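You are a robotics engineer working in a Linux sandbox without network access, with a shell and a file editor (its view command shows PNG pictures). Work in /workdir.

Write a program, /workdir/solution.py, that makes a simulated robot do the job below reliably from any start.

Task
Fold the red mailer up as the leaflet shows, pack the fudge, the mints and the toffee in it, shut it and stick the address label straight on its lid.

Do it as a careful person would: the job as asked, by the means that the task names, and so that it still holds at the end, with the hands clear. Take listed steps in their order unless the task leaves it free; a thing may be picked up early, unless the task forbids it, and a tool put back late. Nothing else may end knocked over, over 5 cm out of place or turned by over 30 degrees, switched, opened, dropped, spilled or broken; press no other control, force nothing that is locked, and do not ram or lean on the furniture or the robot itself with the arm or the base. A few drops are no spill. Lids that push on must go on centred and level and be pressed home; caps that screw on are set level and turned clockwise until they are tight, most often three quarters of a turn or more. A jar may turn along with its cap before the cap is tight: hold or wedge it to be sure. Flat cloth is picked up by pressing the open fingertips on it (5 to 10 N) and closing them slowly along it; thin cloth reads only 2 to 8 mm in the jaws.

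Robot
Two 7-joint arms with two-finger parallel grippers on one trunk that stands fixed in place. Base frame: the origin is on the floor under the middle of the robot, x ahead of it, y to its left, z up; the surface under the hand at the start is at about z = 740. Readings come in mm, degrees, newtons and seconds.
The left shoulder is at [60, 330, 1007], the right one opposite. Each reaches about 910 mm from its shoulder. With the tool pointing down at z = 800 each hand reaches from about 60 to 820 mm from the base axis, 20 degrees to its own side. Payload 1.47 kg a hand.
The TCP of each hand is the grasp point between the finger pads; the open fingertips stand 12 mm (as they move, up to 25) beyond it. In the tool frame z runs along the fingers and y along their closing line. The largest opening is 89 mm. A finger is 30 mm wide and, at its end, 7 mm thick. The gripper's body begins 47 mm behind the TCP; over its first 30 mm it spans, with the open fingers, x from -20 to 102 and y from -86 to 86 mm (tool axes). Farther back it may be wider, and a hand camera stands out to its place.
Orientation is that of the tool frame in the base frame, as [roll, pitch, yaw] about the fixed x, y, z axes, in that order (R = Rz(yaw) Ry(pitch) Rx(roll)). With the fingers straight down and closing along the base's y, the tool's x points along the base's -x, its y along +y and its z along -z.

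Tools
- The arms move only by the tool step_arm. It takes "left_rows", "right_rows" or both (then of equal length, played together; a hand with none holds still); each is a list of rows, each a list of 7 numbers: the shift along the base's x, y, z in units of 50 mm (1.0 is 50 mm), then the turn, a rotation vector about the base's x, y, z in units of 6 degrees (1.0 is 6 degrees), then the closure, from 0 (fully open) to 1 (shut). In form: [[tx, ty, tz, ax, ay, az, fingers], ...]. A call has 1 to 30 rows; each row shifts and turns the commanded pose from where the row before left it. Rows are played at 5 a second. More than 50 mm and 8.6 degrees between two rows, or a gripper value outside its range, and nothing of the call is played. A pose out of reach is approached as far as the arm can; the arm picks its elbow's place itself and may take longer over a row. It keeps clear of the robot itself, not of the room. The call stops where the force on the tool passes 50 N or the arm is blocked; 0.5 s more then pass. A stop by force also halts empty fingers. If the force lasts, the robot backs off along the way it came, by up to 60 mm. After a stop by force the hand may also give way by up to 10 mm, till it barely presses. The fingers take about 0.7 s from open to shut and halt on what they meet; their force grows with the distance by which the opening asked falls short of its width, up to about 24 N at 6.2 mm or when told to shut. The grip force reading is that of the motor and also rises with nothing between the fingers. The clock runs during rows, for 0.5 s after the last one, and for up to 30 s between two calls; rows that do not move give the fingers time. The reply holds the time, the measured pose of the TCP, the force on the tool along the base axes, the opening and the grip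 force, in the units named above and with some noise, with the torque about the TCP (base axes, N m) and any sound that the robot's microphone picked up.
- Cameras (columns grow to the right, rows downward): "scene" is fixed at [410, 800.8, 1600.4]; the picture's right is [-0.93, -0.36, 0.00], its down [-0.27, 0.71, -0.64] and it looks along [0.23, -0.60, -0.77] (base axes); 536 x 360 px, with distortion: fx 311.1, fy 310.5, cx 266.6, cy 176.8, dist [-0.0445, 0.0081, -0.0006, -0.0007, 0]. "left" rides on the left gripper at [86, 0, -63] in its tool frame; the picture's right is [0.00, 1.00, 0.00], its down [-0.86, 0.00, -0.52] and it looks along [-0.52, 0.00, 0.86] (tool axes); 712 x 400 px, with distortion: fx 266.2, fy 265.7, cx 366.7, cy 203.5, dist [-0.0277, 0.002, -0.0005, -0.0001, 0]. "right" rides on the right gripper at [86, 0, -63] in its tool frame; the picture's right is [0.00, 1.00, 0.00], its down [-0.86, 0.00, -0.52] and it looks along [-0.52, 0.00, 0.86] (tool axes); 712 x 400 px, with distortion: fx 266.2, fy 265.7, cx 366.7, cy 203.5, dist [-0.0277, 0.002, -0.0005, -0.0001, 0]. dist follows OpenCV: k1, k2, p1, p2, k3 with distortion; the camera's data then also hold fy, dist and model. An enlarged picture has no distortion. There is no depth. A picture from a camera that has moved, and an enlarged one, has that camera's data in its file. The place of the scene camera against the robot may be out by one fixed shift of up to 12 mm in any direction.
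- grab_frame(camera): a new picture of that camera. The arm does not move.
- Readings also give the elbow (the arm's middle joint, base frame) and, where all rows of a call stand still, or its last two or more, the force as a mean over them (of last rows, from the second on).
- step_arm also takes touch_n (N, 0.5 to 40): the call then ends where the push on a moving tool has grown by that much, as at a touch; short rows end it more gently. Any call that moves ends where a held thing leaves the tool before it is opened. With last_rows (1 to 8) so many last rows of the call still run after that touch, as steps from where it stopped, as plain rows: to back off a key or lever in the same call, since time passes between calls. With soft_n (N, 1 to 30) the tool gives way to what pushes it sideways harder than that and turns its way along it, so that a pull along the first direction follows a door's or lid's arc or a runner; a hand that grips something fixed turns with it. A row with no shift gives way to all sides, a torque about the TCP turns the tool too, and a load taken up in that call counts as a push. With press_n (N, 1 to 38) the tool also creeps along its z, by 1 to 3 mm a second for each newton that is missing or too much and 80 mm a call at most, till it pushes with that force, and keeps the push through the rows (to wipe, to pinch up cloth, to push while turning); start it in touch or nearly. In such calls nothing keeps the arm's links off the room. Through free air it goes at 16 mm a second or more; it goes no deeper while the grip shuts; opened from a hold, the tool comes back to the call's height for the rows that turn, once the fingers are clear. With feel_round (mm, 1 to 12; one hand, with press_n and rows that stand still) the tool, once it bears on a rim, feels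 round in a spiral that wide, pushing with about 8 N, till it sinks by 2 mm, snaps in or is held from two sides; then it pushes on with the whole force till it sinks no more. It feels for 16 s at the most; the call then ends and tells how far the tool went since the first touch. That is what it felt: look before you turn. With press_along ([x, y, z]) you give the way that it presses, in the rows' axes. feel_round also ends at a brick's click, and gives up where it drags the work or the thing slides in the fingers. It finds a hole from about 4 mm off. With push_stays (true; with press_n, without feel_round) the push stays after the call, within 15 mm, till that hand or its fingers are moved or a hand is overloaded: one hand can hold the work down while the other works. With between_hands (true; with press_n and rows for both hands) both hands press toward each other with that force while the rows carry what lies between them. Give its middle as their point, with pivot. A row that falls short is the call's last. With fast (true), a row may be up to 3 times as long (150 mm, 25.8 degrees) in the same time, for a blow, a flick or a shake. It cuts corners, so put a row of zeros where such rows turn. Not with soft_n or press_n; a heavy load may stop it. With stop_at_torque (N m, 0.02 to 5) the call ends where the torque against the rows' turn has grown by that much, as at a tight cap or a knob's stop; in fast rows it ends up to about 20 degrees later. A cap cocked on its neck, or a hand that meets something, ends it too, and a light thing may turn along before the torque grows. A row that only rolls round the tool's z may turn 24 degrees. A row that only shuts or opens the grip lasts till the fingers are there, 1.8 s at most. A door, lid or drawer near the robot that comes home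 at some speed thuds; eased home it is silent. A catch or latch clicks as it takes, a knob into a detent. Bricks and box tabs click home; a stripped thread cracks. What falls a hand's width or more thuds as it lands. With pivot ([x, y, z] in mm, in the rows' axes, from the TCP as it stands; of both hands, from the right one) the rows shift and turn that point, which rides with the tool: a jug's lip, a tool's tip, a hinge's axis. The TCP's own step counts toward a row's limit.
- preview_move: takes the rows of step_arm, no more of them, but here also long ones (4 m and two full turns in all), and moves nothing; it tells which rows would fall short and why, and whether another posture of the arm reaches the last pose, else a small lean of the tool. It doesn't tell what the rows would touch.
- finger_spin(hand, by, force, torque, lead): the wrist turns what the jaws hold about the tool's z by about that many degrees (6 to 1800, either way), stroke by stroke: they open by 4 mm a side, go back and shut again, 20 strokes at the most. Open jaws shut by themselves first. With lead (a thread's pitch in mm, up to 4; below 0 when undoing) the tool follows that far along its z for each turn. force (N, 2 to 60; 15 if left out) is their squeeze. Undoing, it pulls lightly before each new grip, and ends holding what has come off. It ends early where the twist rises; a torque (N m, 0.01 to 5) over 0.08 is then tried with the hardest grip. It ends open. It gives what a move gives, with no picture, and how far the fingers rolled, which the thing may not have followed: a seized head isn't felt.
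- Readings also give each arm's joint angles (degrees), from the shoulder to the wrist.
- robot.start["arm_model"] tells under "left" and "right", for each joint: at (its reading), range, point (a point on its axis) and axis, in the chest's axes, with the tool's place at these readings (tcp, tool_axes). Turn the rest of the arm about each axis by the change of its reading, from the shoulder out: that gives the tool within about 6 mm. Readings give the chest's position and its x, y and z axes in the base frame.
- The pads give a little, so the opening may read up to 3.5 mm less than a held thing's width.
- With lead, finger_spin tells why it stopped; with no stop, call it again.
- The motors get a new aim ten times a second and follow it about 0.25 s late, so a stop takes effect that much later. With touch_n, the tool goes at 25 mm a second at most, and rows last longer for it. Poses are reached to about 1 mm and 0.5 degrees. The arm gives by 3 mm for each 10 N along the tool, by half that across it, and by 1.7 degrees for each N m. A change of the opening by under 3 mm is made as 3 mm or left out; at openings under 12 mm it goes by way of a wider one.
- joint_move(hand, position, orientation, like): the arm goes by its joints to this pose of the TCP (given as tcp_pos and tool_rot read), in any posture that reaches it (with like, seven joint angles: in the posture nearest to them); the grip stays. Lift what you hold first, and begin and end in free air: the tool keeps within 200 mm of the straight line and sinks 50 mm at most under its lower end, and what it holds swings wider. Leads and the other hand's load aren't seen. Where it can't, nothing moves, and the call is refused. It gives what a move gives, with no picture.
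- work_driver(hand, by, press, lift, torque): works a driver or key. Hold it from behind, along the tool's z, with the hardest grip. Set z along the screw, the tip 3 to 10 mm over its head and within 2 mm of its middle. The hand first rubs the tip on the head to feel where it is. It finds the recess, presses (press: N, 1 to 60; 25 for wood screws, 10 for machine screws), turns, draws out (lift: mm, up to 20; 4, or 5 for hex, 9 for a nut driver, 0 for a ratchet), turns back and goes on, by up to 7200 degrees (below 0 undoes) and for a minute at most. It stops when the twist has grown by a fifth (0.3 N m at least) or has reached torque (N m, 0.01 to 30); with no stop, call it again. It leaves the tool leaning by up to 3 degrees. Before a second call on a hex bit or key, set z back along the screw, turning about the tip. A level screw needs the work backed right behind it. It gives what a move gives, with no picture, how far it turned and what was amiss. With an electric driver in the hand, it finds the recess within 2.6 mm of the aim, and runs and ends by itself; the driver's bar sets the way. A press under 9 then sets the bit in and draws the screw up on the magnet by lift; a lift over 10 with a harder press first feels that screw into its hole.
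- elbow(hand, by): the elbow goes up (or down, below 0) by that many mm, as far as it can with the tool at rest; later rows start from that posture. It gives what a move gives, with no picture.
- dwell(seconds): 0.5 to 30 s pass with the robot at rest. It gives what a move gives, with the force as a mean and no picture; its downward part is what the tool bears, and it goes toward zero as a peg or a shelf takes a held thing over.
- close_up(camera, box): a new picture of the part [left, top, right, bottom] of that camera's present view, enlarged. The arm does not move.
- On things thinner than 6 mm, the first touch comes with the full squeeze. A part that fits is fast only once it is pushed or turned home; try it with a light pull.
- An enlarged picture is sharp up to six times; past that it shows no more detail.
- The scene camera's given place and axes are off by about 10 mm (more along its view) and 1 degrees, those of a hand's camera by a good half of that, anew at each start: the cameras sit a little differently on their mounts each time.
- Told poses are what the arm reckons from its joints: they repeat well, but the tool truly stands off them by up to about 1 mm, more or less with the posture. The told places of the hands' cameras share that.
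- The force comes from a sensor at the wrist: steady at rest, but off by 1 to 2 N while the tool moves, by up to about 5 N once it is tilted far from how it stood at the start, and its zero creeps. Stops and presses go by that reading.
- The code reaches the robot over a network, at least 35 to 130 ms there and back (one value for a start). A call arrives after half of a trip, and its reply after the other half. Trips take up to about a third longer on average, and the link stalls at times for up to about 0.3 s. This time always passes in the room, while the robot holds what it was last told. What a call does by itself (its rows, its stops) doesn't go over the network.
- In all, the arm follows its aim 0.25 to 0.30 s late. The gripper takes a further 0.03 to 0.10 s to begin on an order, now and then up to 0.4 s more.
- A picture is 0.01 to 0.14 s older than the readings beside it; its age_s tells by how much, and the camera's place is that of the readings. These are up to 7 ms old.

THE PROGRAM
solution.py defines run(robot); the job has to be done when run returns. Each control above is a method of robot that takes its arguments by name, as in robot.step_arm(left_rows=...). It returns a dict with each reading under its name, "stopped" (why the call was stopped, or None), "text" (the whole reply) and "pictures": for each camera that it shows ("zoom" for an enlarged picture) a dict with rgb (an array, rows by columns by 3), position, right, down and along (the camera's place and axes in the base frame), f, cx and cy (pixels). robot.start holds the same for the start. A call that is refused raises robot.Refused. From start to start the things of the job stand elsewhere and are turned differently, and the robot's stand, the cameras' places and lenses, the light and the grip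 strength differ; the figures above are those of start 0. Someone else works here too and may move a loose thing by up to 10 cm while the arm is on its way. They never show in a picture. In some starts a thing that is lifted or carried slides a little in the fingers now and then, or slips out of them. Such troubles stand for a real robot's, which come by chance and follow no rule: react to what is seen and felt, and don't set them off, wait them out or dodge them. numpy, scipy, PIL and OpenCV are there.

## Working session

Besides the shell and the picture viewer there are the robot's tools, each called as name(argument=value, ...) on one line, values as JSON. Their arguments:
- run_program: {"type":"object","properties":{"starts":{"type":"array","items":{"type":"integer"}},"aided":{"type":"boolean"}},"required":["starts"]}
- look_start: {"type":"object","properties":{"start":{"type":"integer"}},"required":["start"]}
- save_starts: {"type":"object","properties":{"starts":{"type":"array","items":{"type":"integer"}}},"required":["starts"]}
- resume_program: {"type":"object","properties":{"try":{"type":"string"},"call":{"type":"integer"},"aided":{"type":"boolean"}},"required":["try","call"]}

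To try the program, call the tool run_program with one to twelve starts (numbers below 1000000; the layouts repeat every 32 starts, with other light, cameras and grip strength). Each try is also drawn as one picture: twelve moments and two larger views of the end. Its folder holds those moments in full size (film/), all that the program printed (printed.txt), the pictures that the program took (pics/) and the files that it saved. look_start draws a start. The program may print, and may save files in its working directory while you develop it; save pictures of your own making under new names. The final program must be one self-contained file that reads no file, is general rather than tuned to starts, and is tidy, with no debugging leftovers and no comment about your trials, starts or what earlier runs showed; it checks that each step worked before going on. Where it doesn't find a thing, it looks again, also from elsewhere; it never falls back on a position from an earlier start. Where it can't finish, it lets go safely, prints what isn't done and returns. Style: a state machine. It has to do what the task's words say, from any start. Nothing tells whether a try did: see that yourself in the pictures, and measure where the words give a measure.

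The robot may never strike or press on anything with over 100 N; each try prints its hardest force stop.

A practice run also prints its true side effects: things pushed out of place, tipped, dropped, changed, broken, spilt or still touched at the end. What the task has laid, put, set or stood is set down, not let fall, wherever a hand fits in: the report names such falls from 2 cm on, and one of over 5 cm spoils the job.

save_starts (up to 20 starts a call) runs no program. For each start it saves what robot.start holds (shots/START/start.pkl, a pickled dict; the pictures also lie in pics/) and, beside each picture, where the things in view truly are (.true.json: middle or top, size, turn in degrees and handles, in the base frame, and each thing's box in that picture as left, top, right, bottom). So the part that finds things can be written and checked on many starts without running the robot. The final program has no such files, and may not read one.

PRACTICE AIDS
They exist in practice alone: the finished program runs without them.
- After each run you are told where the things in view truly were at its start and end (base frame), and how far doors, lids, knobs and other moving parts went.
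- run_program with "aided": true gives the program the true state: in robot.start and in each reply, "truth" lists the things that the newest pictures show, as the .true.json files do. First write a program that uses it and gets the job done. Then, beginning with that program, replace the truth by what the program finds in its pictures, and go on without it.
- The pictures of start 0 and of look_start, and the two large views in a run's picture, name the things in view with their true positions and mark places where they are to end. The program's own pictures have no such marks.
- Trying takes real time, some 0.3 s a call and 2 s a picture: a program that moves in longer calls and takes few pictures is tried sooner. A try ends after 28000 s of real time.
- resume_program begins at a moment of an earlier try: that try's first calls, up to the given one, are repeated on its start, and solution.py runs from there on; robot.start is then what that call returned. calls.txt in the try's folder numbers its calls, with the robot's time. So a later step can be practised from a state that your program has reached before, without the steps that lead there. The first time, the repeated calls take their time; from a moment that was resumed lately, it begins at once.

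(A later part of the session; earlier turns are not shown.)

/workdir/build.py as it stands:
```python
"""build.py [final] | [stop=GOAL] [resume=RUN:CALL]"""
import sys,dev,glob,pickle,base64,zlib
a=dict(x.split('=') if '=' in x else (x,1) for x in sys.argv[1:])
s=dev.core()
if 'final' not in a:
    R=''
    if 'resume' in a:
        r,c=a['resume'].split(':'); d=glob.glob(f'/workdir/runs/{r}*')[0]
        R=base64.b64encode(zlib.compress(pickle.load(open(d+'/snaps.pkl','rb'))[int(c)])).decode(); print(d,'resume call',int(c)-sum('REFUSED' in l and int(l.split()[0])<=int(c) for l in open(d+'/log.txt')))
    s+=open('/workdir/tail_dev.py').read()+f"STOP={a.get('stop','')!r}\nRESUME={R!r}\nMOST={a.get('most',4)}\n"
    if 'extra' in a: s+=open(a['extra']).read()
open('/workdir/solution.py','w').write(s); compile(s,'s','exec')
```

View /workdir/pics/t.png

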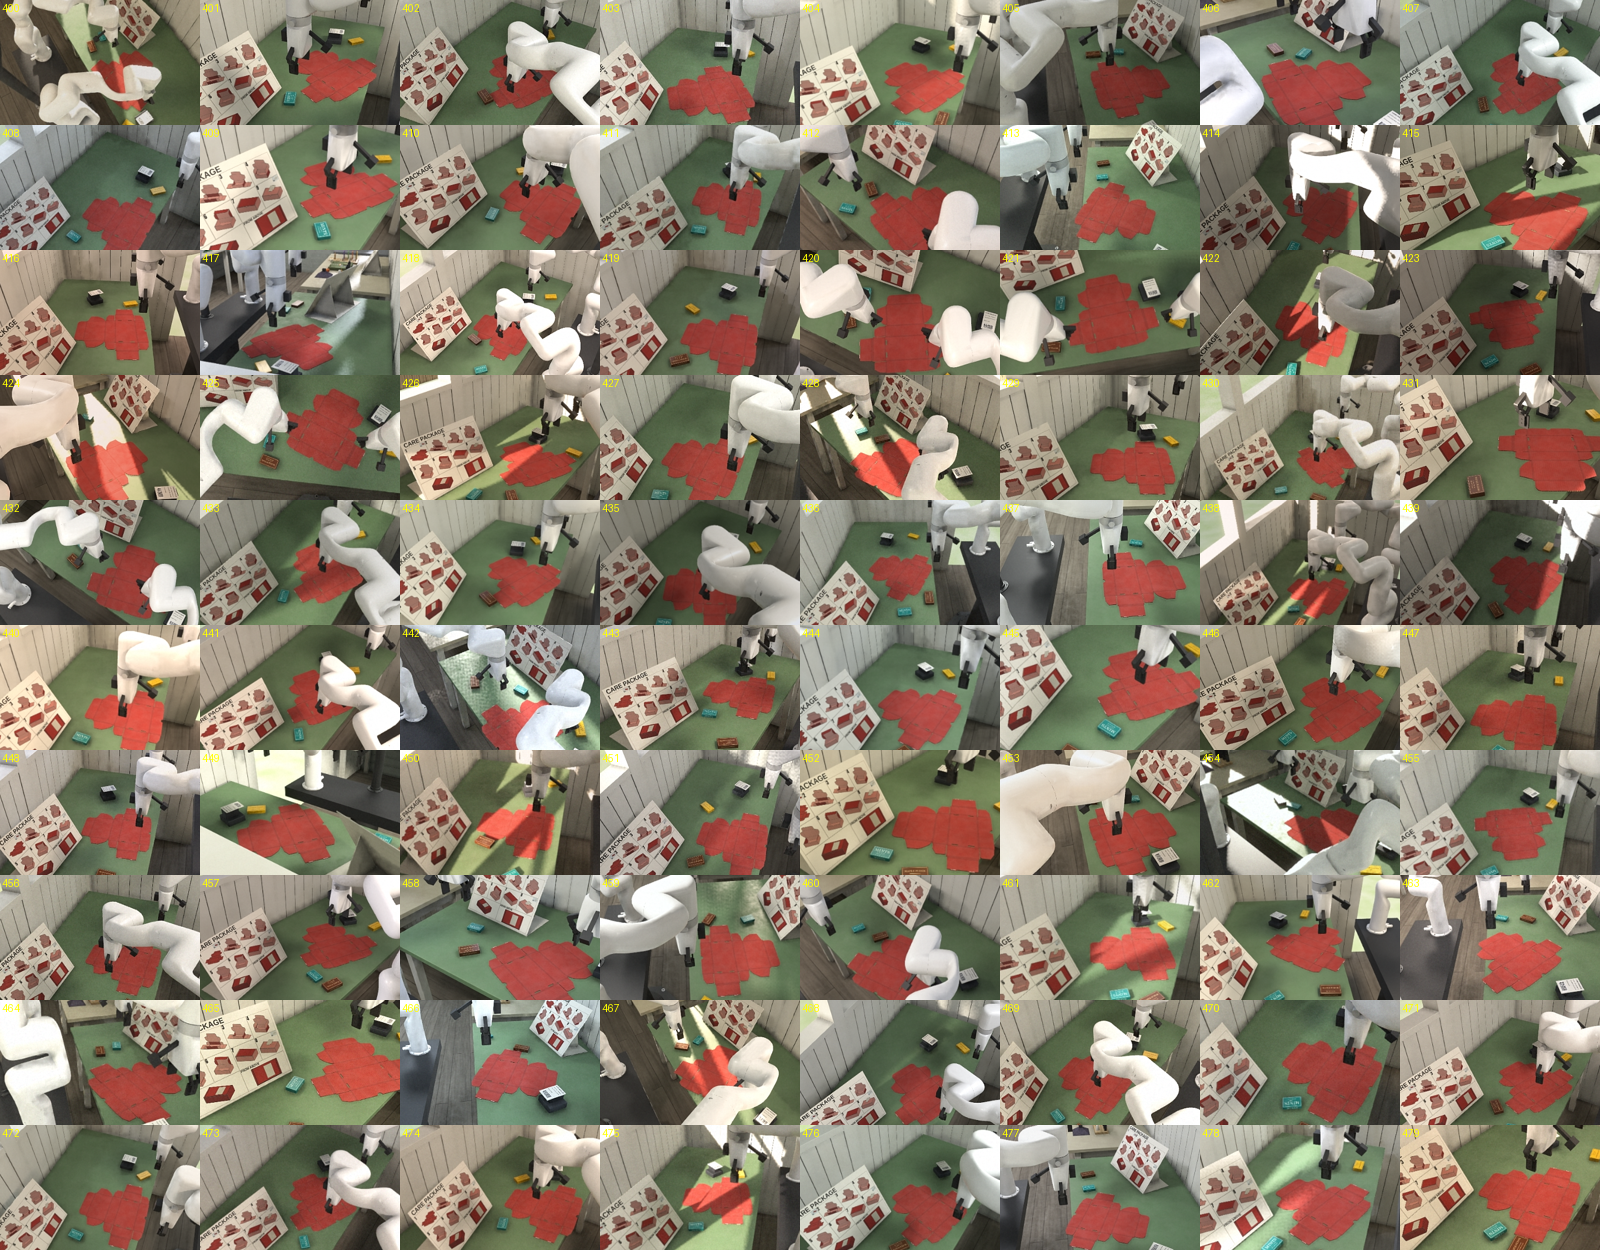

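```bash
cd /workdir; cat tail_dev.py | head -60; python3 build.py "stop=raise the back wall"; tail -5 solution.py
```

```text
# ================================================================== development harness
import pickle, base64, time, traceback, zlib
np.set_printoptions(suppress=True, linewidth=200, precision=1)
TN = {"front": "front wall", "back": "back wall", "lid": "lid", "flap": "tuck flap"}
for _h in HANDS:
    TN.update({f"{_h} front ear": f"{_h} front ear", f"{_h} back ear": f"{_h} back ear", f"{_h} wing": f"{_h} lid wing",
               f"{_h} outer": f"{_h} outer wall", f"{_h} top": f"{_h} wall top", f"{_h} inner": f"{_h} inner wall"})
def _short(c): return c.replace("left ", "L").replace("right ", "R").replace("front ear", "fe").replace("back ear", "be")
class Proxy:
    def __init__(s, robot, n):
        s.r, s.n, s.start, s.Refused, s.T, s.now, s.clock = robot, n, dict(robot.start), robot.Refused, {}, {}, robot.start["clock"]
        s.log = open("log.txt", "w"); s.job = None
    def __getattr__(s, name):
        def call(**k):
            import sys
            f = sys._getframe(1); where = []
            while f:
                if f.f_code.co_name not in ("play", "move", "follow", "run", "wrapped", "<listcomp>", "<module>", "<lambda>") and "self" in f.f_locals and isinstance(f.f_locals["self"], (Cell, Hands)):
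                    where.append(f"{f.f_code.co_name}:{f.f_lineno}")
                f = f.f_back
            s.n += 1
            try: r = getattr(s.r, name)(**k)
            except s.Refused as e:
                print(s.n, "REFUSED", name, e, file=s.log, flush=True); raise
            s.clock = r.get("clock", s.clock)
            for t in r.get("truth", []): s.T[t["name"]] = s.now[t["name"]] = t
            line = f"{s.n} {s.clock:.0f}s {name[:5]} {' '.join(where[::-1])}"
            if name != "grab_frame":
                for h in HANDS:
                    if h + "_rows" in k or k.get("hand") == h:
                        F = s.job.frame if s.job.box else ROOM; a = Rotation.from_euler("xyz", r[h + "_tool_rot"], degrees=True).as_matrix(); g = r[h + "_finger_gap"]
                        line += f" |{h[0]} {F.local(np.array(r[h + '_tcp_pos']) + a[:, 2] * finger_reach(min(g, 88.7))).round()} F{(F.axes.T @ np.array(r.get(h + '_mean force', r[h + '_force']))).round()} g{g:.1f}" + (" q" + str(np.array(r[h + "_joint angles"]).round().astype(int)).replace("  ", " ") if r["stopped"] else "")
                notes = [l for l in r["text"].split("\n") if not l.startswith(("left_", "right_", "chest", "clock", "left joints", "right joints")) and "changed by as much" not in l and "stops so far" not in l]
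                if notes: line += " NOTE " + " / ".join(x[:150] for x in notes)
            else: line += " " + k["camera"]
            print(line, file=s.log, flush=True)
            return r
        return call
_fit = fit_mailer
def fit_mailer(views, state, choices):
    out = _fit(views, state, choices); MET.append(int(100 * out[1])); FITS.append((JOB[0].robot.n, len(views), dict(state), choices, (dict(out[0]), out[1]), dict(JOB[0].robot.now))); return out
MET, FITS, JOB = [], [], []
KEEP = ("gains", "mounts", "box", "edge", "easel", "label", "sweets", "packed", "unsure", "places", "labelled", "done", "visits")
def report(job):
    P = job.robot; o = ""
    if job.box and MET:
        b = job.box; t = P.now.get("red mailer"); o += f" met{MET} ({b['x']:.0f},{b['y']:.0f},{b['yaw']:.0f})"
        if t: o += f" err({b['x'] - t['centre'][0]:.0f},{b['y'] - t['centre'][1]:.0f},{wrap(b['yaw'] - t['yaw']):.0f})"
        for c in CREASES:
            t = P.now.get("red mailer " + TN[c]); v = t and t["now"]
            if abs(b[c] - SHOWN.get(c, (0, 0))[0]) > 5 or (t and abs(v - SHOWN.get(c, (0, 0))[1]) > 5):
                o += f" {_short(c)}={b[c]:.0f}" + (f"/{v:.0f}" if t else ""); SHOWN[c] = (b[c], v if t else b[c])
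    MET.clear(); P.now.clear(); return o
SHOWN = {}
def run(robot):
    saved = pickle.loads(zlib.decompress(base64.b64decode(RESUME))) if RESUME else None
    P = Proxy(robot, saved["n"] if saved else 0)
    if saved: P.start["arm_model"], P.start["chest position"] = saved["model"]
    print("end", P.n, P.clock, report(job))
STATES = "survey clear_table place_blank lift_lid crease_back crease_front fold_ears fold_side pack fold_wing shut_lid stick_label recover check_label".split()
STOP='raise the back wall'
RESUME=''
MOST=4
```

run_program(starts=[400,414,417,422,424,428,438,442,454,467,475,478])

```text
start 400: the program ran to its end; ended at 259 s after 120 calls; force stops 0; side effects: none; picture: runs/094_start400/film.png
truly, at the start (base frame, mm): red mailer middle [419.0, -148.0, 741.0], turned -72.0 degrees; fudge middle [394.0, 202.0, 749.0], turned -99.0 degrees; red mailer inside top [423.0, -147.0, 743.0], turned -72.0 degrees; mints middle [502.0, 236.0, 749.0], turned 74.0 degrees; toffee middle [326.0, -427.0, 749.0], turned 114.0 degrees; address label middle [422.0, -437.0, 810.0], turned -85.0 degrees; red mailer left back ear middle [463.0, -2.0, 741.0], turned to 0.0 degrees (shut 90.0, open 0.0); red mailer left inner wall middle [359.0, 39.0, 741.0], turned to 0.0 degrees (shut 90.0, open 0.0); red mailer left lid wing middle [552.0, 13.0, 741.0], turned to 0.0 degrees (shut 90.0, open 0.0); red mailer left wall top middle [369.0, 9.0, 741.0], turned to 0.0 degrees (shut 90.0, open 0.0); red mailer left outer wall middle [379.0, -22.0, 741.0], turned to -0.0 degrees (shut 90.0, open 0.0); label stand middle [431.0, -436.0, 775.0], turned -85.0 degrees; red mailer right wall top middle [469.0, -306.0, 741.0], turned to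 0.0 degrees (shut 90.0, open 0.0); red mailer back wall middle [503.0, -122.0, 741.0], turned to -0.0 degrees (shut 90.0, open 0.0); red mailer right inner wall middle [479.0, -336.0, 741.0], turned to 0.0 degrees (shut 90.0, open 0.0); red mailer right front ear middle [375.0, -295.0, 741.0], turned to -0.0 degrees (shut 90.0, open 0.0)
truly, at the end (base frame, mm): red mailer middle [347.0, -3.0, 741.0], turned -92.0 degrees; fudge middle [518.0, 417.0, 749.0], turned -99.0 degrees; red mailer inside top [351.0, -3.0, 743.0], turned -92.0 degrees; mints middle [557.0, 333.0, 749.0], turned 74.0 degrees; toffee middle [326.0, -427.0, 749.0], turned 114.0 degrees; address label middle [422.0, -437.0, 810.0], turned -85.0 degrees; red mailer right lid wing middle [415.0, -119.0, 857.0], turned to 0.0 degrees (shut 90.0, open 0.0); red mailer left lid wing middle [423.0, 108.0, 857.0], turned to 0.1 degrees (shut 90.0, open 0.0); red mailer tuck flap middle [428.0, -6.0, 939.0], turned to 0.2 degrees (shut 90.0, open 0.0); red mailer right back ear middle [413.0, -130.0, 768.0], turned to -19.3 degrees (shut 90.0, open 0.0); red mailer left inner wall middle [354.0, 193.0, 742.0], turned to 0.3 degrees (shut 90.0, open 0.0); label stand middle [431.0, -436.0, 775.0], turned -85.0 degrees; red mailer left back ear middle [422.0, 119.0, 768.0], turned to -19.3 degrees (shut 90.0, open 0.0); red mailer right inner wall middle [339.0, -200.0, 742.0], turned to -0.0 degrees (shut 90.0, open 0.0); red mailer lid middle [419.0, -6.0, 856.0], turned to 0.6 degrees (shut 90.0, open 0.0); red mailer left wall top middle [353.0, 162.0, 742.0], turned to -0.3 degrees (shut 90.0, open 0.0)
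truly, parts that move: red mailer left back ear turns from 90 (shut) to 0 (open) degrees: 0 at the start, -40.8 to 0.2 on the way, -19.3 at the end; red mailer left inner wall turns from 90 (shut) to 0 (open) degrees: 0 at the start, 0 to 0.6 on the way, 0.3 at the end; red mailer left lid wing turns from 90 (shut) to 0 (open) degrees: 0 at the start, 0 to 0.1 on the way, 0.1 at the end; red mailer left wall top turns from 90 (shut) to 0 (open) degrees: 0 at the start, -0.5 to 0.5 on the way, -0.3 at the end; red mailer left outer wall turns from 90 (shut) to 0 (open) degrees: -0 at the start, -0.1 to 0.4 on the way, 0.2 at the end; red mailer right wall top turns from 90 (shut) to 0 (open) degrees: 0 at the start, 0 to 0 on the way, -0 at the end; red mailer back wall turns from 90 (shut) to 0 (open) degrees: -0 at the start, -1.2 to 153.4 on the way, 83.2 at the end; red mailer right inner wall turns from 90 (shut) to 0 (open) degrees: 0 at the start, 0 to 0 on the way, -0 at the end
0 0s survey
11 16s clear_table
22 41s clear_table
33 60s clear_table
33 60s place_blank
     met[99, 99, 98, 97] (356,-2,-89)
67 109s lift_lid
     met[91] (355,-2,-88) back=44
81 150s crease_back
     met[96] (350,-2,-89) back=86 Lbe=-20 Rbe=-19
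100 199s crease_front
     met[91] (347,-1,-92) front=85 Lfe=-37 Rfe=-37
Not done: raise the front wall, fold the ears, fold the side walls, pack the sweets, fold the wings, shut the lid, stick on the label
end 120 259.1

start 414: the program ran to its end; ended at 239 s after 110 calls; force stops 0; side effects: none; picture: runs/094_start414/film.png
truly, at the start (base frame, mm): red mailer middle [443.0, 14.0, 741.0], turned -112.0 degrees; fudge middle [417.0, 311.0, 749.0], turned 126.0 degrees; red mailer inside top [447.0, 13.0, 743.0], turned -112.0 degrees; mints middle [601.0, 295.0, 749.0], turned -102.0 degrees; toffee middle [401.0, -391.0, 749.0], turned 91.0 degrees; address label middle [557.0, -362.0, 810.0], turned -92.0 degrees; red mailer left inner wall middle [516.0, 197.0, 741.0], turned to 0.0 degrees (shut 90.0, open 0.0); red mailer left wall top middle [504.0, 167.0, 741.0], turned to 0.0 degrees (shut 90.0, open 0.0); red mailer left outer wall middle [492.0, 137.0, 741.0], turned to -0.0 degrees (shut 90.0, open 0.0); red mailer left back ear middle [570.0, 99.0, 741.0], turned to 0.0 degrees (shut 90.0, open 0.0); red mailer left front ear middle [410.0, 164.0, 741.0], turned to -0.0 degrees (shut 90.0, open 0.0); mailer leaflet middle [822.0, 314.0, 873.0], turned -106.0 degrees; red mailer right inner wall middle [370.0, -168.0, 741.0], turned to 0.0 degrees (shut 90.0, open 0.0); red mailer left lid wing middle [648.0, 54.0, 741.0], turned to 0.0 degrees (shut 90.0, open 0.0); red mailer right wall top middle [382.0, -139.0, 741.0], turned to 0.0 degrees (shut 90.0, open 0.0); red mailer right back ear middle [477.0, -135.0, 741.0], turned to 0.0 degrees (shut 90.0, open 0.0)
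truly, at the end (base frame, mm): red mailer middle [346.0, -2.0, 741.0], turned -89.0 degrees; fudge middle [484.0, 351.0, 749.0], turned 126.0 degrees; red mailer inside top [350.0, -2.0, 743.0], turned -89.0 degrees; mints middle [601.0, 295.0, 749.0], turned -102.0 degrees; toffee middle [401.0, -391.0, 749.0], turned 91.0 degrees; address label middle [557.0, -362.0, 810.0], turned -92.0 degrees; red mailer right lid wing middle [418.0, -114.0, 858.0], turned to 0.1 degrees (shut 90.0, open 0.0); red mailer left lid wing middle [413.0, 113.0, 858.0], turned to 0.0 degrees (shut 90.0, open 0.0); red mailer tuck flap middle [422.0, 0.0, 939.0], turned to 0.2 degrees (shut 90.0, open 0.0); red mailer right back ear middle [420.0, -125.0, 768.0], turned to -21.5 degrees (shut 90.0, open 0.0); red mailer left back ear middle [414.0, 124.0, 768.0], turned to -21.5 degrees (shut 90.0, open 0.0); red mailer right inner wall middle [350.0, -199.0, 742.0], turned to 0.3 degrees (shut 90.0, open 0.0); red mailer left inner wall middle [342.0, 194.0, 742.0], turned to 0.0 degrees (shut 90.0, open 0.0); red mailer right wall top middle [350.0, -167.0, 742.0], turned to -0.3 degrees (shut 90.0, open 0.0); red mailer lid middle [415.0, -1.0, 857.0], turned to 0.7 degrees (shut 90.0, open 0.0); red mailer left wall top middle [342.0, 163.0, 742.0], turned to 0.0 degrees (shut 90.0, open 0.0)
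truly, parts that move: red mailer left inner wall turns from 90 (shut) to 0 (open) degrees: 0 at the start, 0 to 0 on the way, 0 at the end; red mailer left wall top turns from 90 (shut) to 0 (open) degrees: 0 at the start, 0 to 0 on the way, 0 at the end; red mailer left outer wall turns from 90 (shut) to 0 (open) degrees: -0 at the start, -0 to 0.2 on the way, 0.1 at the end; red mailer left back ear turns from 90 (shut) to 0 (open) degrees: 0 at the start, -42.6 to 0.1 on the way, -21.5 at the end; red mailer left front ear turns from 90 (shut) to 0 (open) degrees: -0 at the start, -77.3 to 0.1 on the way, -37 at the end; red mailer right inner wall turns from 90 (shut) to 0 (open) degrees: 0 at the start, 0 to 0.6 on the way, 0.3 at the end; red mailer left lid wing turns from 90 (shut) to 0 (open) degrees: 0 at the start, 0 to 0 on the way, 0 at the end; red mailer right wall top turns from 90 (shut) to 0 (open) degrees: 0 at the start, -0.6 to 0.1 on the way, -0.3 at the end
0 0s survey
9 11s clear_table
20 37s clear_table
20 37s place_blank
     met[99, 99, 99, 99, 98] (355,-0,-92)
59 93s lift_lid
     met[92] (352,-1,-93) back=43
73 135s crease_back
     met[97] (349,-0,-91) back=87 Lbe=-21 Rbe=-21
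88 174s crease_front
     met[95] (346,-2,-89) front=86 Lfe=-37 Rfe=-37
Not done: raise the front wall, fold the ears, fold the side walls, pack the sweets, fold the wings, shut the lid, stick on the label
end 110 238.7

start 417: the program ran to its end; ended at 285 s after 136 calls; force stops 0; side effects: none; picture: runs/094_start417/film.png
truly, at the start (base frame, mm): red mailer middle [462.0, -130.0, 741.0], turned -127.0 degrees; fudge middle [385.0, 335.0, 749.0], turned -103.0 degrees; red mailer inside top [466.0, -132.0, 743.0], turned -127.0 degrees; mints middle [342.0, 212.0, 749.0], turned -90.0 degrees; toffee middle [461.0, -408.0, 749.0], turned 131.0 degrees; address label middle [575.0, -445.0, 810.0], turned -104.0 degrees; label stand middle [584.0, -448.0, 775.0], turned -104.0 degrees; red mailer right lid wing middle [535.0, -326.0, 741.0], turned to 0.0 degrees (shut 90.0, open 0.0); red mailer right back ear middle [456.0, -282.0, 741.0], turned to 0.0 degrees (shut 90.0, open 0.0); red mailer lid middle [602.0, -234.0, 741.0], turned to -0.0 degrees (shut 90.0, open 0.0); red mailer tuck flap middle [668.0, -284.0, 741.0], turned to -0.0 degrees (shut 90.0, open 0.0); red mailer back wall middle [533.0, -183.0, 741.0], turned to -0.0 degrees (shut 90.0, open 0.0); red mailer right wall top middle [363.0, -261.0, 741.0], turned to 0.0 degrees (shut 90.0, open 0.0); red mailer right outer wall middle [383.0, -236.0, 741.0], turned to -0.0 degrees (shut 90.0, open 0.0); red mailer right inner wall middle [344.0, -287.0, 741.0], turned to 0.0 degrees (shut 90.0, open 0.0); red mailer left front ear middle [469.0, 23.0, 741.0], turned to -0.0 degrees (shut 90.0, open 0.0)
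truly, at the end (base frame, mm): red mailer middle [346.0, -18.0, 741.0], turned -94.0 degrees; fudge middle [427.0, 308.0, 749.0], turned -103.0 degrees; red mailer inside top [350.0, -18.0, 743.0], turned -94.0 degrees; mints middle [342.0, 412.0, 749.0], turned -90.0 degrees; toffee middle [461.0, -408.0, 749.0], turned 131.0 degrees; address label middle [575.0, -445.0, 810.0], turned -104.0 degrees; red mailer right lid wing middle [409.0, -136.0, 858.0], turned to 0.0 degrees (shut 90.0, open 0.0); red mailer left lid wing middle [426.0, 90.0, 858.0], turned to 0.0 degrees (shut 90.0, open 0.0); red mailer tuck flap middle [425.0, -24.0, 939.0], turned to 0.2 degrees (shut 90.0, open 0.0); red mailer right back ear middle [408.0, -147.0, 768.0], turned to -19.6 degrees (shut 90.0, open 0.0); red mailer lid middle [417.0, -23.0, 856.0], turned to 0.5 degrees (shut 90.0, open 0.0); red mailer right inner wall middle [332.0, -214.0, 742.0], turned to -0.0 degrees (shut 90.0, open 0.0); mailer leaflet middle [636.0, 344.0, 873.0], turned -109.0 degrees; red mailer left inner wall middle [361.0, 178.0, 742.0], turned to 0.3 degrees (shut 90.0, open 0.0); red mailer right wall top middle [334.0, -183.0, 742.0], turned to -0.0 degrees (shut 90.0, open 0.0); red mailer left back ear middle [426.0, 101.0, 768.0], turned to -19.6 degrees (shut 90.0, open 0.0)
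truly, parts that move: red mailer right lid wing turns from 90 (shut) to 0 (open) degrees: 0 at the start, 0 to 0.1 on the way, 0 at the end; red mailer right back ear turns from 90 (shut) to 0 (open) degrees: 0 at the start, -41.1 to 0 on the way, -19.6 at the end; red mailer lid turns from 90 (shut) to 0 (open) degrees: -0 at the start, -0.4 to 10.9 on the way, 0.5 at the end; red mailer tuck flap turns from 90 (shut) to 0 (open) degrees: -0 at the start, -0 to 0.2 on the way, 0.2 at the end; red mailer back wall turns from 90 (shut) to 0 (open) degrees: -0 at the start, -1.4 to 153.4 on the way, 83.7 at the end; red mailer right wall top turns from 90 (shut) to 0 (open) degrees: 0 at the start, 0 to 0 on the way, -0 at the end; red mailer right outer wall turns from 90 (shut) to 0 (open) degrees: -0 at the start, -0 to 0.1 on the way, 0 at the end; red mailer right inner wall turns from 90 (shut) to 0 (open) degrees: 0 at the start, 0 to 0 on the way, -0 at the end
0 0s survey
11 18s clear_table
22 42s clear_table
33 60s clear_table
33 60s place_blank
     met[97, 98, 99, 98, 98, 98] (355,-21,-92)
81 126s lift_lid
     met[93] (352,-20,-90) back=43
97 172s crease_back
     met[98] (349,-21,-91) back=86 Lbe=-20 Rbe=-19
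116 224s crease_front
     met[96] (346,-19,-94) front=85 Lfe=-36 Rfe=-36
Not done: raise the front wall, fold the ears, fold the side walls, pack the sweets, fold the wings, shut the lid, stick on the label
end 136 284.9

start 422: the program ran to its end; ended at 242 s after 112 calls; force stops 0; side effects: none; picture: runs/094_start422/film.png
truly, at the start (base frame, mm): red mailer middle [463.0, -13.0, 741.0], turned -87.0 degrees; fudge middle [530.0, 397.0, 749.0], turned 70.0 degrees; red mailer inside top [467.0, -13.0, 743.0], turned -87.0 degrees; mints middle [548.0, 286.0, 749.0], turned -75.0 degrees; toffee middle [424.0, -340.0, 749.0], turned -51.0 degrees; address label middle [585.0, -328.0, 810.0], turned -88.0 degrees; label stand middle [594.0, -328.0, 775.0], turned -88.0 degrees; red mailer right inner wall middle [473.0, -210.0, 741.0], turned to 0.0 degrees (shut 90.0, open 0.0); red mailer left inner wall middle [452.0, 183.0, 741.0], turned to 0.0 degrees (shut 90.0, open 0.0); red mailer left wall top middle [454.0, 151.0, 741.0], turned to 0.0 degrees (shut 90.0, open 0.0); red mailer left outer wall middle [456.0, 119.0, 741.0], turned to -0.0 degrees (shut 90.0, open 0.0); red mailer right wall top middle [471.0, -178.0, 741.0], turned to 0.0 degrees (shut 90.0, open 0.0); red mailer left front ear middle [370.0, 108.0, 741.0], turned to -0.0 degrees (shut 90.0, open 0.0); red mailer right back ear middle [556.0, -135.0, 741.0], turned to 0.0 degrees (shut 90.0, open 0.0); red mailer left back ear middle [543.0, 117.0, 741.0], turned to 0.0 degrees (shut 90.0, open 0.0); red mailer right outer wall middle [470.0, -146.0, 741.0], turned to -0.0 degrees (shut 90.0, open 0.0)
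truly, at the end (base frame, mm): red mailer middle [346.0, -3.0, 741.0], turned -88.0 degrees; fudge middle [530.0, 397.0, 749.0], turned 70.0 degrees; red mailer inside top [350.0, -3.0, 743.0], turned -88.0 degrees; mints middle [617.0, 327.0, 749.0], turned -74.0 degrees; toffee middle [400.0, -384.0, 749.0], turned -51.0 degrees; address label middle [585.0, -328.0, 810.0], turned -88.0 degrees; red mailer right lid wing middle [421.0, -114.0, 858.0], turned to 0.0 degrees (shut 90.0, open 0.0); red mailer left lid wing middle [413.0, 112.0, 858.0], turned to 0.0 degrees (shut 90.0, open 0.0); red mailer tuck flap middle [424.0, -1.0, 939.0], turned to 0.4 degrees (shut 90.0, open 0.0); red mailer right back ear middle [420.0, -126.0, 768.0], turned to -17.9 degrees (shut 90.0, open 0.0); red mailer left back ear middle [412.0, 124.0, 768.0], turned to -17.9 degrees (shut 90.0, open 0.0); red mailer right inner wall middle [353.0, -200.0, 742.0], turned to -0.0 degrees (shut 90.0, open 0.0); red mailer left inner wall middle [340.0, 193.0, 742.0], turned to 0.3 degrees (shut 90.0, open 0.0); red mailer right wall top middle [352.0, -168.0, 742.0], turned to 0.0 degrees (shut 90.0, open 0.0); red mailer lid middle [417.0, -1.0, 856.0], turned to 1.1 degrees (shut 90.0, open 0.0); red mailer left wall top middle [341.0, 162.0, 742.0], turned to -0.4 degrees (shut 90.0, open 0.0)
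truly, parts that move: red mailer right inner wall turns from 90 (shut) to 0 (open) degrees: 0 at the start, 0 to 0 on the way, -0 at the end; red mailer left inner wall turns from 90 (shut) to 0 (open) degrees: 0 at the start, 0 to 0.6 on the way, 0.3 at the end; red mailer left wall top turns from 90 (shut) to 0 (open) degrees: 0 at the start, -0.5 to 0.1 on the way, -0.4 at the end; red mailer left outer wall turns from 90 (shut) to 0 (open) degrees: -0 at the start, -0.2 to 0.4 on the way, 0.1 at the end; red mailer right wall top turns from 90 (shut) to 0 (open) degrees: 0 at the start, 0 to 0 on the way, 0 at the end; red mailer left front ear turns from 90 (shut) to 0 (open) degrees: -0 at the start, -75.5 to 0.7 on the way, -35.8 at the end; red mailer right back ear turns from 90 (shut) to 0 (open) degrees: 0 at the start, -38.5 to 0 on the way, -17.9 at the end; red mailer left back ear turns from 90 (shut) to 0 (open) degrees: 0 at the start, -38.5 to 0 on the way, -17.9 at the end
0 0s survey
9 10s clear_table
20 36s clear_table
31 54s clear_table
31 54s place_blank
     met[99, 99, 99, 100] (357,-1,-90)
61 95s lift_lid
     met[92] (355,-0,-89) back=43
77 141s crease_back
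     met[90] (346,-1,-92) back=86 Lbe=-18 Rbe=-17
92 180s crease_front
     met[91] (347,-4,-88) front=85 Lfe=-36 Rfe=-36
Not done: raise the front wall, fold the ears, fold the side walls, pack the sweets, fold the wings, shut the lid, stick on the label
end 112 241.6

start 424: the program ran to its end; ended at 222 s after 100 calls; force stops 0; side effects: none; picture: runs/094_start424/film.png
truly, at the start (base frame, mm): red mailer middle [574.0, -49.0, 741.0], turned -90.0 degrees; fudge middle [543.0, 264.0, 749.0], turned -101.0 degrees; red mailer inside top [578.0, -49.0, 743.0], turned -90.0 degrees; mints middle [727.0, 363.0, 749.0], turned -54.0 degrees; toffee middle [529.0, -382.0, 749.0], turned -35.0 degrees; address label middle [757.0, -364.0, 810.0], turned -117.0 degrees; red mailer left front ear middle [486.0, 76.0, 741.0], turned to -0.0 degrees (shut 90.0, open 0.0); red mailer right front ear middle [488.0, -176.0, 741.0], turned to -0.0 degrees (shut 90.0, open 0.0); red mailer left inner wall middle [572.0, 147.0, 741.0], turned to 0.0 degrees (shut 90.0, open 0.0); red mailer left wall top middle [573.0, 115.0, 741.0], turned to 0.0 degrees (shut 90.0, open 0.0); red mailer left outer wall middle [573.0, 83.0, 741.0], turned to -0.0 degrees (shut 90.0, open 0.0); red mailer front wall middle [486.0, -50.0, 741.0], turned to 0.0 degrees (shut 90.0, open 0.0); red mailer right outer wall middle [574.0, -182.0, 741.0], turned to -0.0 degrees (shut 90.0, open 0.0); red mailer right wall top middle [575.0, -214.0, 741.0], turned to 0.0 degrees (shut 90.0, open 0.0); red mailer right inner wall middle [575.0, -246.0, 741.0], turned to 0.0 degrees (shut 90.0, open 0.0); red mailer left back ear middle [659.0, 77.0, 741.0], turned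 to 0.0 degrees (shut 90.0, open 0.0)
truly, at the end (base frame, mm): red mailer middle [483.0, 0.0, 741.0], turned -87.0 degrees; fudge middle [612.0, 306.0, 749.0], turned -101.0 degrees; red mailer inside top [487.0, 0.0, 743.0], turned -87.0 degrees; mints middle [727.0, 363.0, 749.0], turned -54.0 degrees; toffee middle [529.0, -382.0, 749.0], turned -35.0 degrees; address label middle [757.0, -364.0, 810.0], turned -117.0 degrees; red mailer left lid wing middle [548.0, 117.0, 858.0], turned to 0.1 degrees (shut 90.0, open 0.0); red mailer right lid wing middle [560.0, -109.0, 858.0], turned to 0.0 degrees (shut 90.0, open 0.0); red mailer right front ear middle [413.0, -126.0, 768.0], turned to -33.6 degrees (shut 90.0, open 0.0); red mailer left front ear middle [400.0, 117.0, 768.0], turned to -33.6 degrees (shut 90.0, open 0.0); red mailer tuck flap middle [563.0, 4.0, 939.0], turned to 0.3 degrees (shut 90.0, open 0.0); red mailer left inner wall middle [472.0, 196.0, 742.0], turned to 0.3 degrees (shut 90.0, open 0.0); red mailer right inner wall middle [494.0, -196.0, 742.0], turned to -0.0 degrees (shut 90.0, open 0.0); red mailer left wall top middle [474.0, 165.0, 742.0], turned to -0.3 degrees (shut 90.0, open 0.0); red mailer right wall top middle [492.0, -165.0, 742.0], turned to -0.0 degrees (shut 90.0, open 0.0); red mailer left outer wall middle [476.0, 132.0, 742.0], turned to 0.1 degrees (shut 90.0, open 0.0)
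truly, parts that move: red mailer left front ear turns from 90 (shut) to 0 (open) degrees: -0 at the start, -71.9 to 0.8 on the way, -33.6 at the end; red mailer right front ear turns from 90 (shut) to 0 (open) degrees: -0 at the start, -71.9 to 0.1 on the way, -33.6 at the end; red mailer left inner wall turns from 90 (shut) to 0 (open) degrees: 0 at the start, 0 to 0.6 on the way, 0.3 at the end; red mailer left wall top turns from 90 (shut) to 0 (open) degrees: 0 at the start, -0.5 to 0.2 on the way, -0.3 at the end; red mailer left outer wall turns from 90 (shut) to 0 (open) degrees: -0 at the start, -0.1 to 0.1 on the way, 0.1 at the end; red mailer front wall turns from 90 (shut) to 0 (open) degrees: 0 at the start, -4.5 to 159.4 on the way, 84.2 at the end; red mailer right outer wall turns from 90 (shut) to 0 (open) degrees: -0 at the start, -0 to 0.1 on the way, 0.1 at the end; red mailer right wall top turns from 90 (shut) to 0 (open) degrees: 0 at the start, 0 to 0 on the way, -0 at the end
0 0s survey
9 10s clear_table
20 36s clear_table
20 36s place_blank
     met[86, 85, 89, 88] (500,0,-90)
50 77s lift_lid
     met[79] (498,2,-88) back=43
64 118s crease_back
     met[84] (491,1,-91) back=88 Lbe=-29 Rbe=-24
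80 158s crease_front
     met[91] (483,-1,-87) front=84 Lfe=-35 Rfe=-34
Not done: raise the front wall, fold the ears, fold the side walls, pack the sweets, fold the wings, shut the lid, stick on the label
end 100 221.6

start 428: the program ran to its end; ended at 236 s after 111 calls; force stops 0; side effects: none; picture: runs/094_start428/film.png
truly, at the start (base frame, mm): red mailer middle [540.0, 12.0, 741.0], turned -73.0 degrees; fudge middle [686.0, 240.0, 749.0], turned 158.0 degrees; red mailer inside top [544.0, 13.0, 743.0], turned -73.0 degrees; mints middle [635.0, 387.0, 749.0], turned -16.0 degrees; toffee middle [614.0, -410.0, 749.0], turned -42.0 degrees; address label middle [797.0, -299.0, 810.0], turned -116.0 degrees; red mailer left back ear middle [584.0, 158.0, 741.0], turned to 0.0 degrees (shut 90.0, open 0.0); red mailer left wall top middle [490.0, 169.0, 741.0], turned to 0.0 degrees (shut 90.0, open 0.0); red mailer left inner wall middle [481.0, 199.0, 741.0], turned to 0.0 degrees (shut 90.0, open 0.0); red mailer left outer wall middle [500.0, 138.0, 741.0], turned to -0.0 degrees (shut 90.0, open 0.0); red mailer left lid wing middle [673.0, 173.0, 741.0], turned to 0.0 degrees (shut 90.0, open 0.0); red mailer right inner wall middle [599.0, -176.0, 741.0], turned to 0.0 degrees (shut 90.0, open 0.0); red mailer right wall top middle [589.0, -145.0, 741.0], turned to 0.0 degrees (shut 90.0, open 0.0); red mailer back wall middle [624.0, 38.0, 741.0], turned to -0.0 degrees (shut 90.0, open 0.0); red mailer left front ear middle [419.0, 106.0, 741.0], turned to -0.0 degrees (shut 90.0, open 0.0); red mailer right front ear middle [495.0, -134.0, 741.0], turned to -0.0 degrees (shut 90.0, open 0.0)
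truly, at the end (base frame, mm): red mailer middle [485.0, -1.0, 741.0], turned -93.0 degrees; fudge middle [661.0, 285.0, 749.0], turned 158.0 degrees; red mailer inside top [489.0, -1.0, 743.0], turned -93.0 degrees; mints middle [635.0, 387.0, 749.0], turned -16.0 degrees; toffee middle [614.0, -410.0, 749.0], turned -42.0 degrees; address label middle [797.0, -299.0, 810.0], turned -116.0 degrees; red mailer right lid wing middle [547.0, -117.0, 858.0], turned to 0.0 degrees (shut 90.0, open 0.0); red mailer left lid wing middle [558.0, 109.0, 858.0], turned to 0.0 degrees (shut 90.0, open 0.0); red mailer left front ear middle [414.0, 124.0, 768.0], turned to -35.5 degrees (shut 90.0, open 0.0); red mailer right front ear middle [403.0, -118.0, 768.0], turned to -35.5 degrees (shut 90.0, open 0.0); red mailer tuck flap middle [558.0, -4.0, 939.0], turned to 0.1 degrees (shut 90.0, open 0.0); red mailer right inner wall middle [476.0, -197.0, 742.0], turned to -0.0 degrees (shut 90.0, open 0.0); red mailer left inner wall middle [493.0, 196.0, 742.0], turned to 0.3 degrees (shut 90.0, open 0.0); red mailer right wall top middle [477.0, -165.0, 742.0], turned to -0.0 degrees (shut 90.0, open 0.0); red mailer left wall top middle [492.0, 164.0, 742.0], turned to -0.4 degrees (shut 90.0, open 0.0); red mailer right outer wall middle [479.0, -133.0, 742.0], turned to 0.1 degrees (shut 90.0, open 0.0)
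truly, parts that move: red mailer left back ear turns from 90 (shut) to 0 (open) degrees: 0 at the start, -44.9 to 0 on the way, -23 at the end; red mailer left wall top turns from 90 (shut) to 0 (open) degrees: 0 at the start, -0.6 to 0 on the way, -0.4 at the end; red mailer left inner wall turns from 90 (shut) to 0 (open) degrees: 0 at the start, 0 to 0.7 on the way, 0.3 at the end; red mailer left outer wall turns from 90 (shut) to 0 (open) degrees: -0 at the start, -0.1 to 0.3 on the way, 0.3 at the end; red mailer left lid wing turns from 90 (shut) to 0 (open) degrees: 0 at the start, 0 to 0 on the way, 0 at the end; red mailer right inner wall turns from 90 (shut) to 0 (open) degrees: 0 at the start, 0 to 0 on the way, -0 at the end; red mailer right wall top turns from 90 (shut) to 0 (open) degrees: 0 at the start, 0 to 0 on the way, -0 at the end; red mailer back wall turns from 90 (shut) to 0 (open) degrees: -0 at the start, -0.4 to 154.1 on the way, 85.3 at the end
0 0s survey
9 10s clear_table
20 35s clear_table
20 35s place_blank
     met[99, 99, 99, 99, 99] (502,-0,-89)
59 88s lift_lid
     met[90] (499,-0,-87) back=43
75 133s crease_back
     met[96] (492,-1,-90) back=88 Lbe=-23 Rbe=-22
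91 173s crease_front
     met[95] (485,-1,-93) front=85 Lfe=-36 Rfe=-36
Not done: raise the front wall, fold the ears, fold the side walls, pack the sweets, fold the wings, shut the lid, stick on the label
end 111 236.2

start 438: the program ran to its end; ended at 253 s after 116 calls; force stops 0; side effects: none; picture: runs/094_start438/film.png
truly, at the start (base frame, mm): red mailer middle [420.0, -77.0, 741.0], turned -100.0 degrees; fudge middle [493.0, 241.0, 749.0], turned -95.0 degrees; red mailer inside top [424.0, -78.0, 743.0], turned -100.0 degrees; mints middle [580.0, 128.0, 749.0], turned 26.0 degrees; toffee middle [427.0, -437.0, 749.0], turned 97.0 degrees; address label middle [512.0, -435.0, 810.0], turned -88.0 degrees; red mailer left outer wall middle [443.0, 53.0, 741.0], turned to -0.0 degrees (shut 90.0, open 0.0); red mailer left wall top middle [449.0, 85.0, 741.0], turned to 0.0 degrees (shut 90.0, open 0.0); red mailer left inner wall middle [455.0, 116.0, 741.0], turned to 0.0 degrees (shut 90.0, open 0.0); red mailer left back ear middle [528.0, 32.0, 741.0], turned to 0.0 degrees (shut 90.0, open 0.0); red mailer left front ear middle [357.0, 62.0, 741.0], turned to -0.0 degrees (shut 90.0, open 0.0); red mailer right wall top middle [392.0, -240.0, 741.0], turned to 0.0 degrees (shut 90.0, open 0.0); red mailer right inner wall middle [386.0, -271.0, 741.0], turned to 0.0 degrees (shut 90.0, open 0.0); red mailer back wall middle [507.0, -93.0, 741.0], turned to -0.0 degrees (shut 90.0, open 0.0); red mailer right outer wall middle [397.0, -208.0, 741.0], turned to -0.0 degrees (shut 90.0, open 0.0); red mailer left lid wing middle [613.0, 4.0, 741.0], turned to 0.0 degrees (shut 90.0, open 0.0)
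truly, at the end (base frame, mm): red mailer middle [339.0, -1.0, 741.0], turned -87.0 degrees; fudge middle [493.0, 321.0, 749.0], turned -94.0 degrees; red mailer inside top [343.0, -1.0, 743.0], turned -87.0 degrees; mints middle [634.0, 224.0, 749.0], turned 26.0 degrees; toffee middle [427.0, -437.0, 749.0], turned 97.0 degrees; address label middle [512.0, -435.0, 810.0], turned -88.0 degrees; red mailer left lid wing middle [405.0, 115.0, 858.0], turned to 0.0 degrees (shut 90.0, open 0.0); red mailer right lid wing middle [416.0, -111.0, 858.0], turned to 0.0 degrees (shut 90.0, open 0.0); red mailer tuck flap middle [418.0, 2.0, 939.0], turned to 0.3 degrees (shut 90.0, open 0.0); red mailer left back ear middle [404.0, 126.0, 768.0], turned to -17.9 degrees (shut 90.0, open 0.0); red mailer right back ear middle [415.0, -123.0, 768.0], turned to -17.9 degrees (shut 90.0, open 0.0); red mailer right inner wall middle [348.0, -198.0, 742.0], turned to 0.4 degrees (shut 90.0, open 0.0); red mailer left inner wall middle [330.0, 195.0, 742.0], turned to 0.1 degrees (shut 90.0, open 0.0); red mailer lid middle [410.0, 2.0, 856.0], turned to 0.6 degrees (shut 90.0, open 0.0); red mailer right wall top middle [347.0, -166.0, 742.0], turned to -0.4 degrees (shut 90.0, open 0.0); red mailer left wall top middle [332.0, 163.0, 742.0], turned to 0.2 degrees (shut 90.0, open 0.0)
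truly, parts that move: red mailer left outer wall turns from 90 (shut) to 0 (open) degrees: -0 at the start, -0 to 0.2 on the way, 0.1 at the end; red mailer left wall top turns from 90 (shut) to 0 (open) degrees: 0 at the start, 0 to 0.2 on the way, 0.2 at the end; red mailer left inner wall turns from 90 (shut) to 0 (open) degrees: 0 at the start, 0 to 0.1 on the way, 0.1 at the end; red mailer left back ear turns from 90 (shut) to 0 (open) degrees: 0 at the start, -38.8 to 0 on the way, -17.9 at the end; red mailer left front ear turns from 90 (shut) to 0 (open) degrees: -0 at the start, -76.3 to 0.1 on the way, -36.2 at the end; red mailer right wall top turns from 90 (shut) to 0 (open) degrees: 0 at the start, -0.5 to 0 on the way, -0.4 at the end; red mailer right inner wall turns from 90 (shut) to 0 (open) degrees: 0 at the start, 0 to 0.6 on the way, 0.4 at the end; red mailer back wall turns from 90 (shut) to 0 (open) degrees: -0 at the start, -0.5 to 152.5 on the way, 83.7 at the end
0 0s survey
9 10s clear_table
20 36s clear_table
31 53s clear_table
31 53s place_blank
     met[98, 99, 98, 99] (351,-1,-91)
61 95s lift_lid
     met[89] (347,-1,-93) back=43
75 136s crease_back
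     met[96] (340,0,-91) back=86 Lbe=-17 Rbe=-18
94 187s crease_front
     met[95] (339,-1,-87) front=86 Lfe=-36 Rfe=-36
Not done: raise the front wall, fold the ears, fold the side walls, pack the sweets, fold the wings, shut the lid, stick on the label
end 116 253.2

start 442: the program ran to its end; ended at 257 s after 121 calls; force stops 0; side effects: none; picture: runs/094_start442/film.png
truly, at the start (base frame, mm): red mailer middle [436.0, -88.0, 741.0], turned -83.0 degrees; fudge middle [440.0, 352.0, 749.0], turned -116.0 degrees; red mailer inside top [440.0, -88.0, 743.0], turned -83.0 degrees; mints middle [634.0, 150.0, 749.0], turned 111.0 degrees; toffee middle [737.0, -238.0, 749.0], turned 58.0 degrees; address label middle [578.0, -375.0, 810.0], turned -68.0 degrees; red mailer left wall top middle [417.0, 75.0, 741.0], turned to 0.0 degrees (shut 90.0, open 0.0); red mailer left inner wall middle [413.0, 107.0, 741.0], turned to 0.0 degrees (shut 90.0, open 0.0); red mailer left outer wall middle [421.0, 43.0, 741.0], turned to -0.0 degrees (shut 90.0, open 0.0); red mailer left back ear middle [507.0, 47.0, 741.0], turned to 0.0 degrees (shut 90.0, open 0.0); label stand middle [586.0, -371.0, 775.0], turned -68.0 degrees; red mailer right back ear middle [536.0, -204.0, 741.0], turned to 0.0 degrees (shut 90.0, open 0.0); red mailer right inner wall middle [458.0, -284.0, 741.0], turned to 0.0 degrees (shut 90.0, open 0.0); red mailer right wall top middle [455.0, -252.0, 741.0], turned to 0.0 degrees (shut 90.0, open 0.0); red mailer right outer wall middle [451.0, -220.0, 741.0], turned to -0.0 degrees (shut 90.0, open 0.0); red mailer right lid wing middle [623.0, -181.0, 741.0], turned to 0.0 degrees (shut 90.0, open 0.0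)
truly, at the end (base frame, mm): red mailer middle [390.0, 1.0, 741.0], turned -93.0 degrees; fudge middle [496.0, 330.0, 749.0], turned -116.0 degrees; red mailer inside top [394.0, 1.0, 743.0], turned -93.0 degrees; mints middle [656.0, 164.0, 749.0], turned 111.0 degrees; toffee middle [737.0, -238.0, 749.0], turned 58.0 degrees; address label middle [578.0, -375.0, 810.0], turned -68.0 degrees; red mailer right lid wing middle [455.0, -116.0, 858.0], turned to 0.0 degrees (shut 90.0, open 0.0); red mailer left lid wing middle [468.0, 110.0, 858.0], turned to 0.0 degrees (shut 90.0, open 0.0); red mailer tuck flap middle [470.0, -3.0, 939.0], turned to 0.4 degrees (shut 90.0, open 0.0); red mailer left inner wall middle [402.0, 198.0, 742.0], turned to 0.3 degrees (shut 90.0, open 0.0); red mailer right inner wall middle [379.0, -195.0, 742.0], turned to -0.0 degrees (shut 90.0, open 0.0); red mailer right back ear middle [455.0, -127.0, 768.0], turned to -21.8 degrees (shut 90.0, open 0.0); red mailer left front ear middle [321.0, 127.0, 768.0], turned to -35.7 degrees (shut 90.0, open 0.0); red mailer left wall top middle [400.0, 166.0, 742.0], turned to -0.4 degrees (shut 90.0, open 0.0); red mailer left back ear middle [469.0, 121.0, 768.0], turned to -21.8 degrees (shut 90.0, open 0.0); red mailer right wall top middle [381.0, -163.0, 742.0], turned to -0.0 degrees (shut 90.0, open 0.0)
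truly, parts that move: red mailer left wall top turns from 90 (shut) to 0 (open) degrees: 0 at the start, -0.5 to 0.3 on the way, -0.4 at the end; red mailer left inner wall turns from 90 (shut) to 0 (open) degrees: 0 at the start, 0 to 0.6 on the way, 0.3 at the end; red mailer left outer wall turns from 90 (shut) to 0 (open) degrees: -0 at the start, -0.1 to 0.2 on the way, 0.2 at the end; red mailer left back ear turns from 90 (shut) to 0 (open) degrees: 0 at the start, -43.4 to 0.2 on the way, -21.8 at the end; red mailer right back ear turns from 90 (shut) to 0 (open) degrees: 0 at the start, -43.4 to 0.1 on the way, -21.8 at the end; red mailer right inner wall turns from 90 (shut) to 0 (open) degrees: 0 at the start, 0 to 0 on the way, -0 at the end; red mailer right wall top turns from 90 (shut) to 0 (open) degrees: 0 at the start, 0 to 0 on the way, -0 at the end; red mailer right outer wall turns from 90 (shut) to 0 (open) degrees: -0 at the start, -0 to 0.1 on the way, 0 at the end
0 0s survey
9 10s clear_table
20 37s clear_table
31 54s clear_table
42 70s clear_table
42 70s place_blank
     met[97, 98, 97, 98] (402,-1,-90)
72 113s lift_lid
     met[89] (399,-0,-88) back=43
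86 155s crease_back
     met[90] (393,-1,-90) back=87 Lbe=-23 Rbe=-23
101 194s crease_front
     met[92] (391,1,-93) front=85 Lfe=-37 Rfe=-36
Not done: raise the front wall, fold the ears, fold the side walls, pack the sweets, fold the wings, shut the lid, stick on the label
end 121 257.1

start 454: the program ran to its end; ended at 253 s after 116 calls; force stops 0; side effects: none; picture: runs/094_start454/film.png
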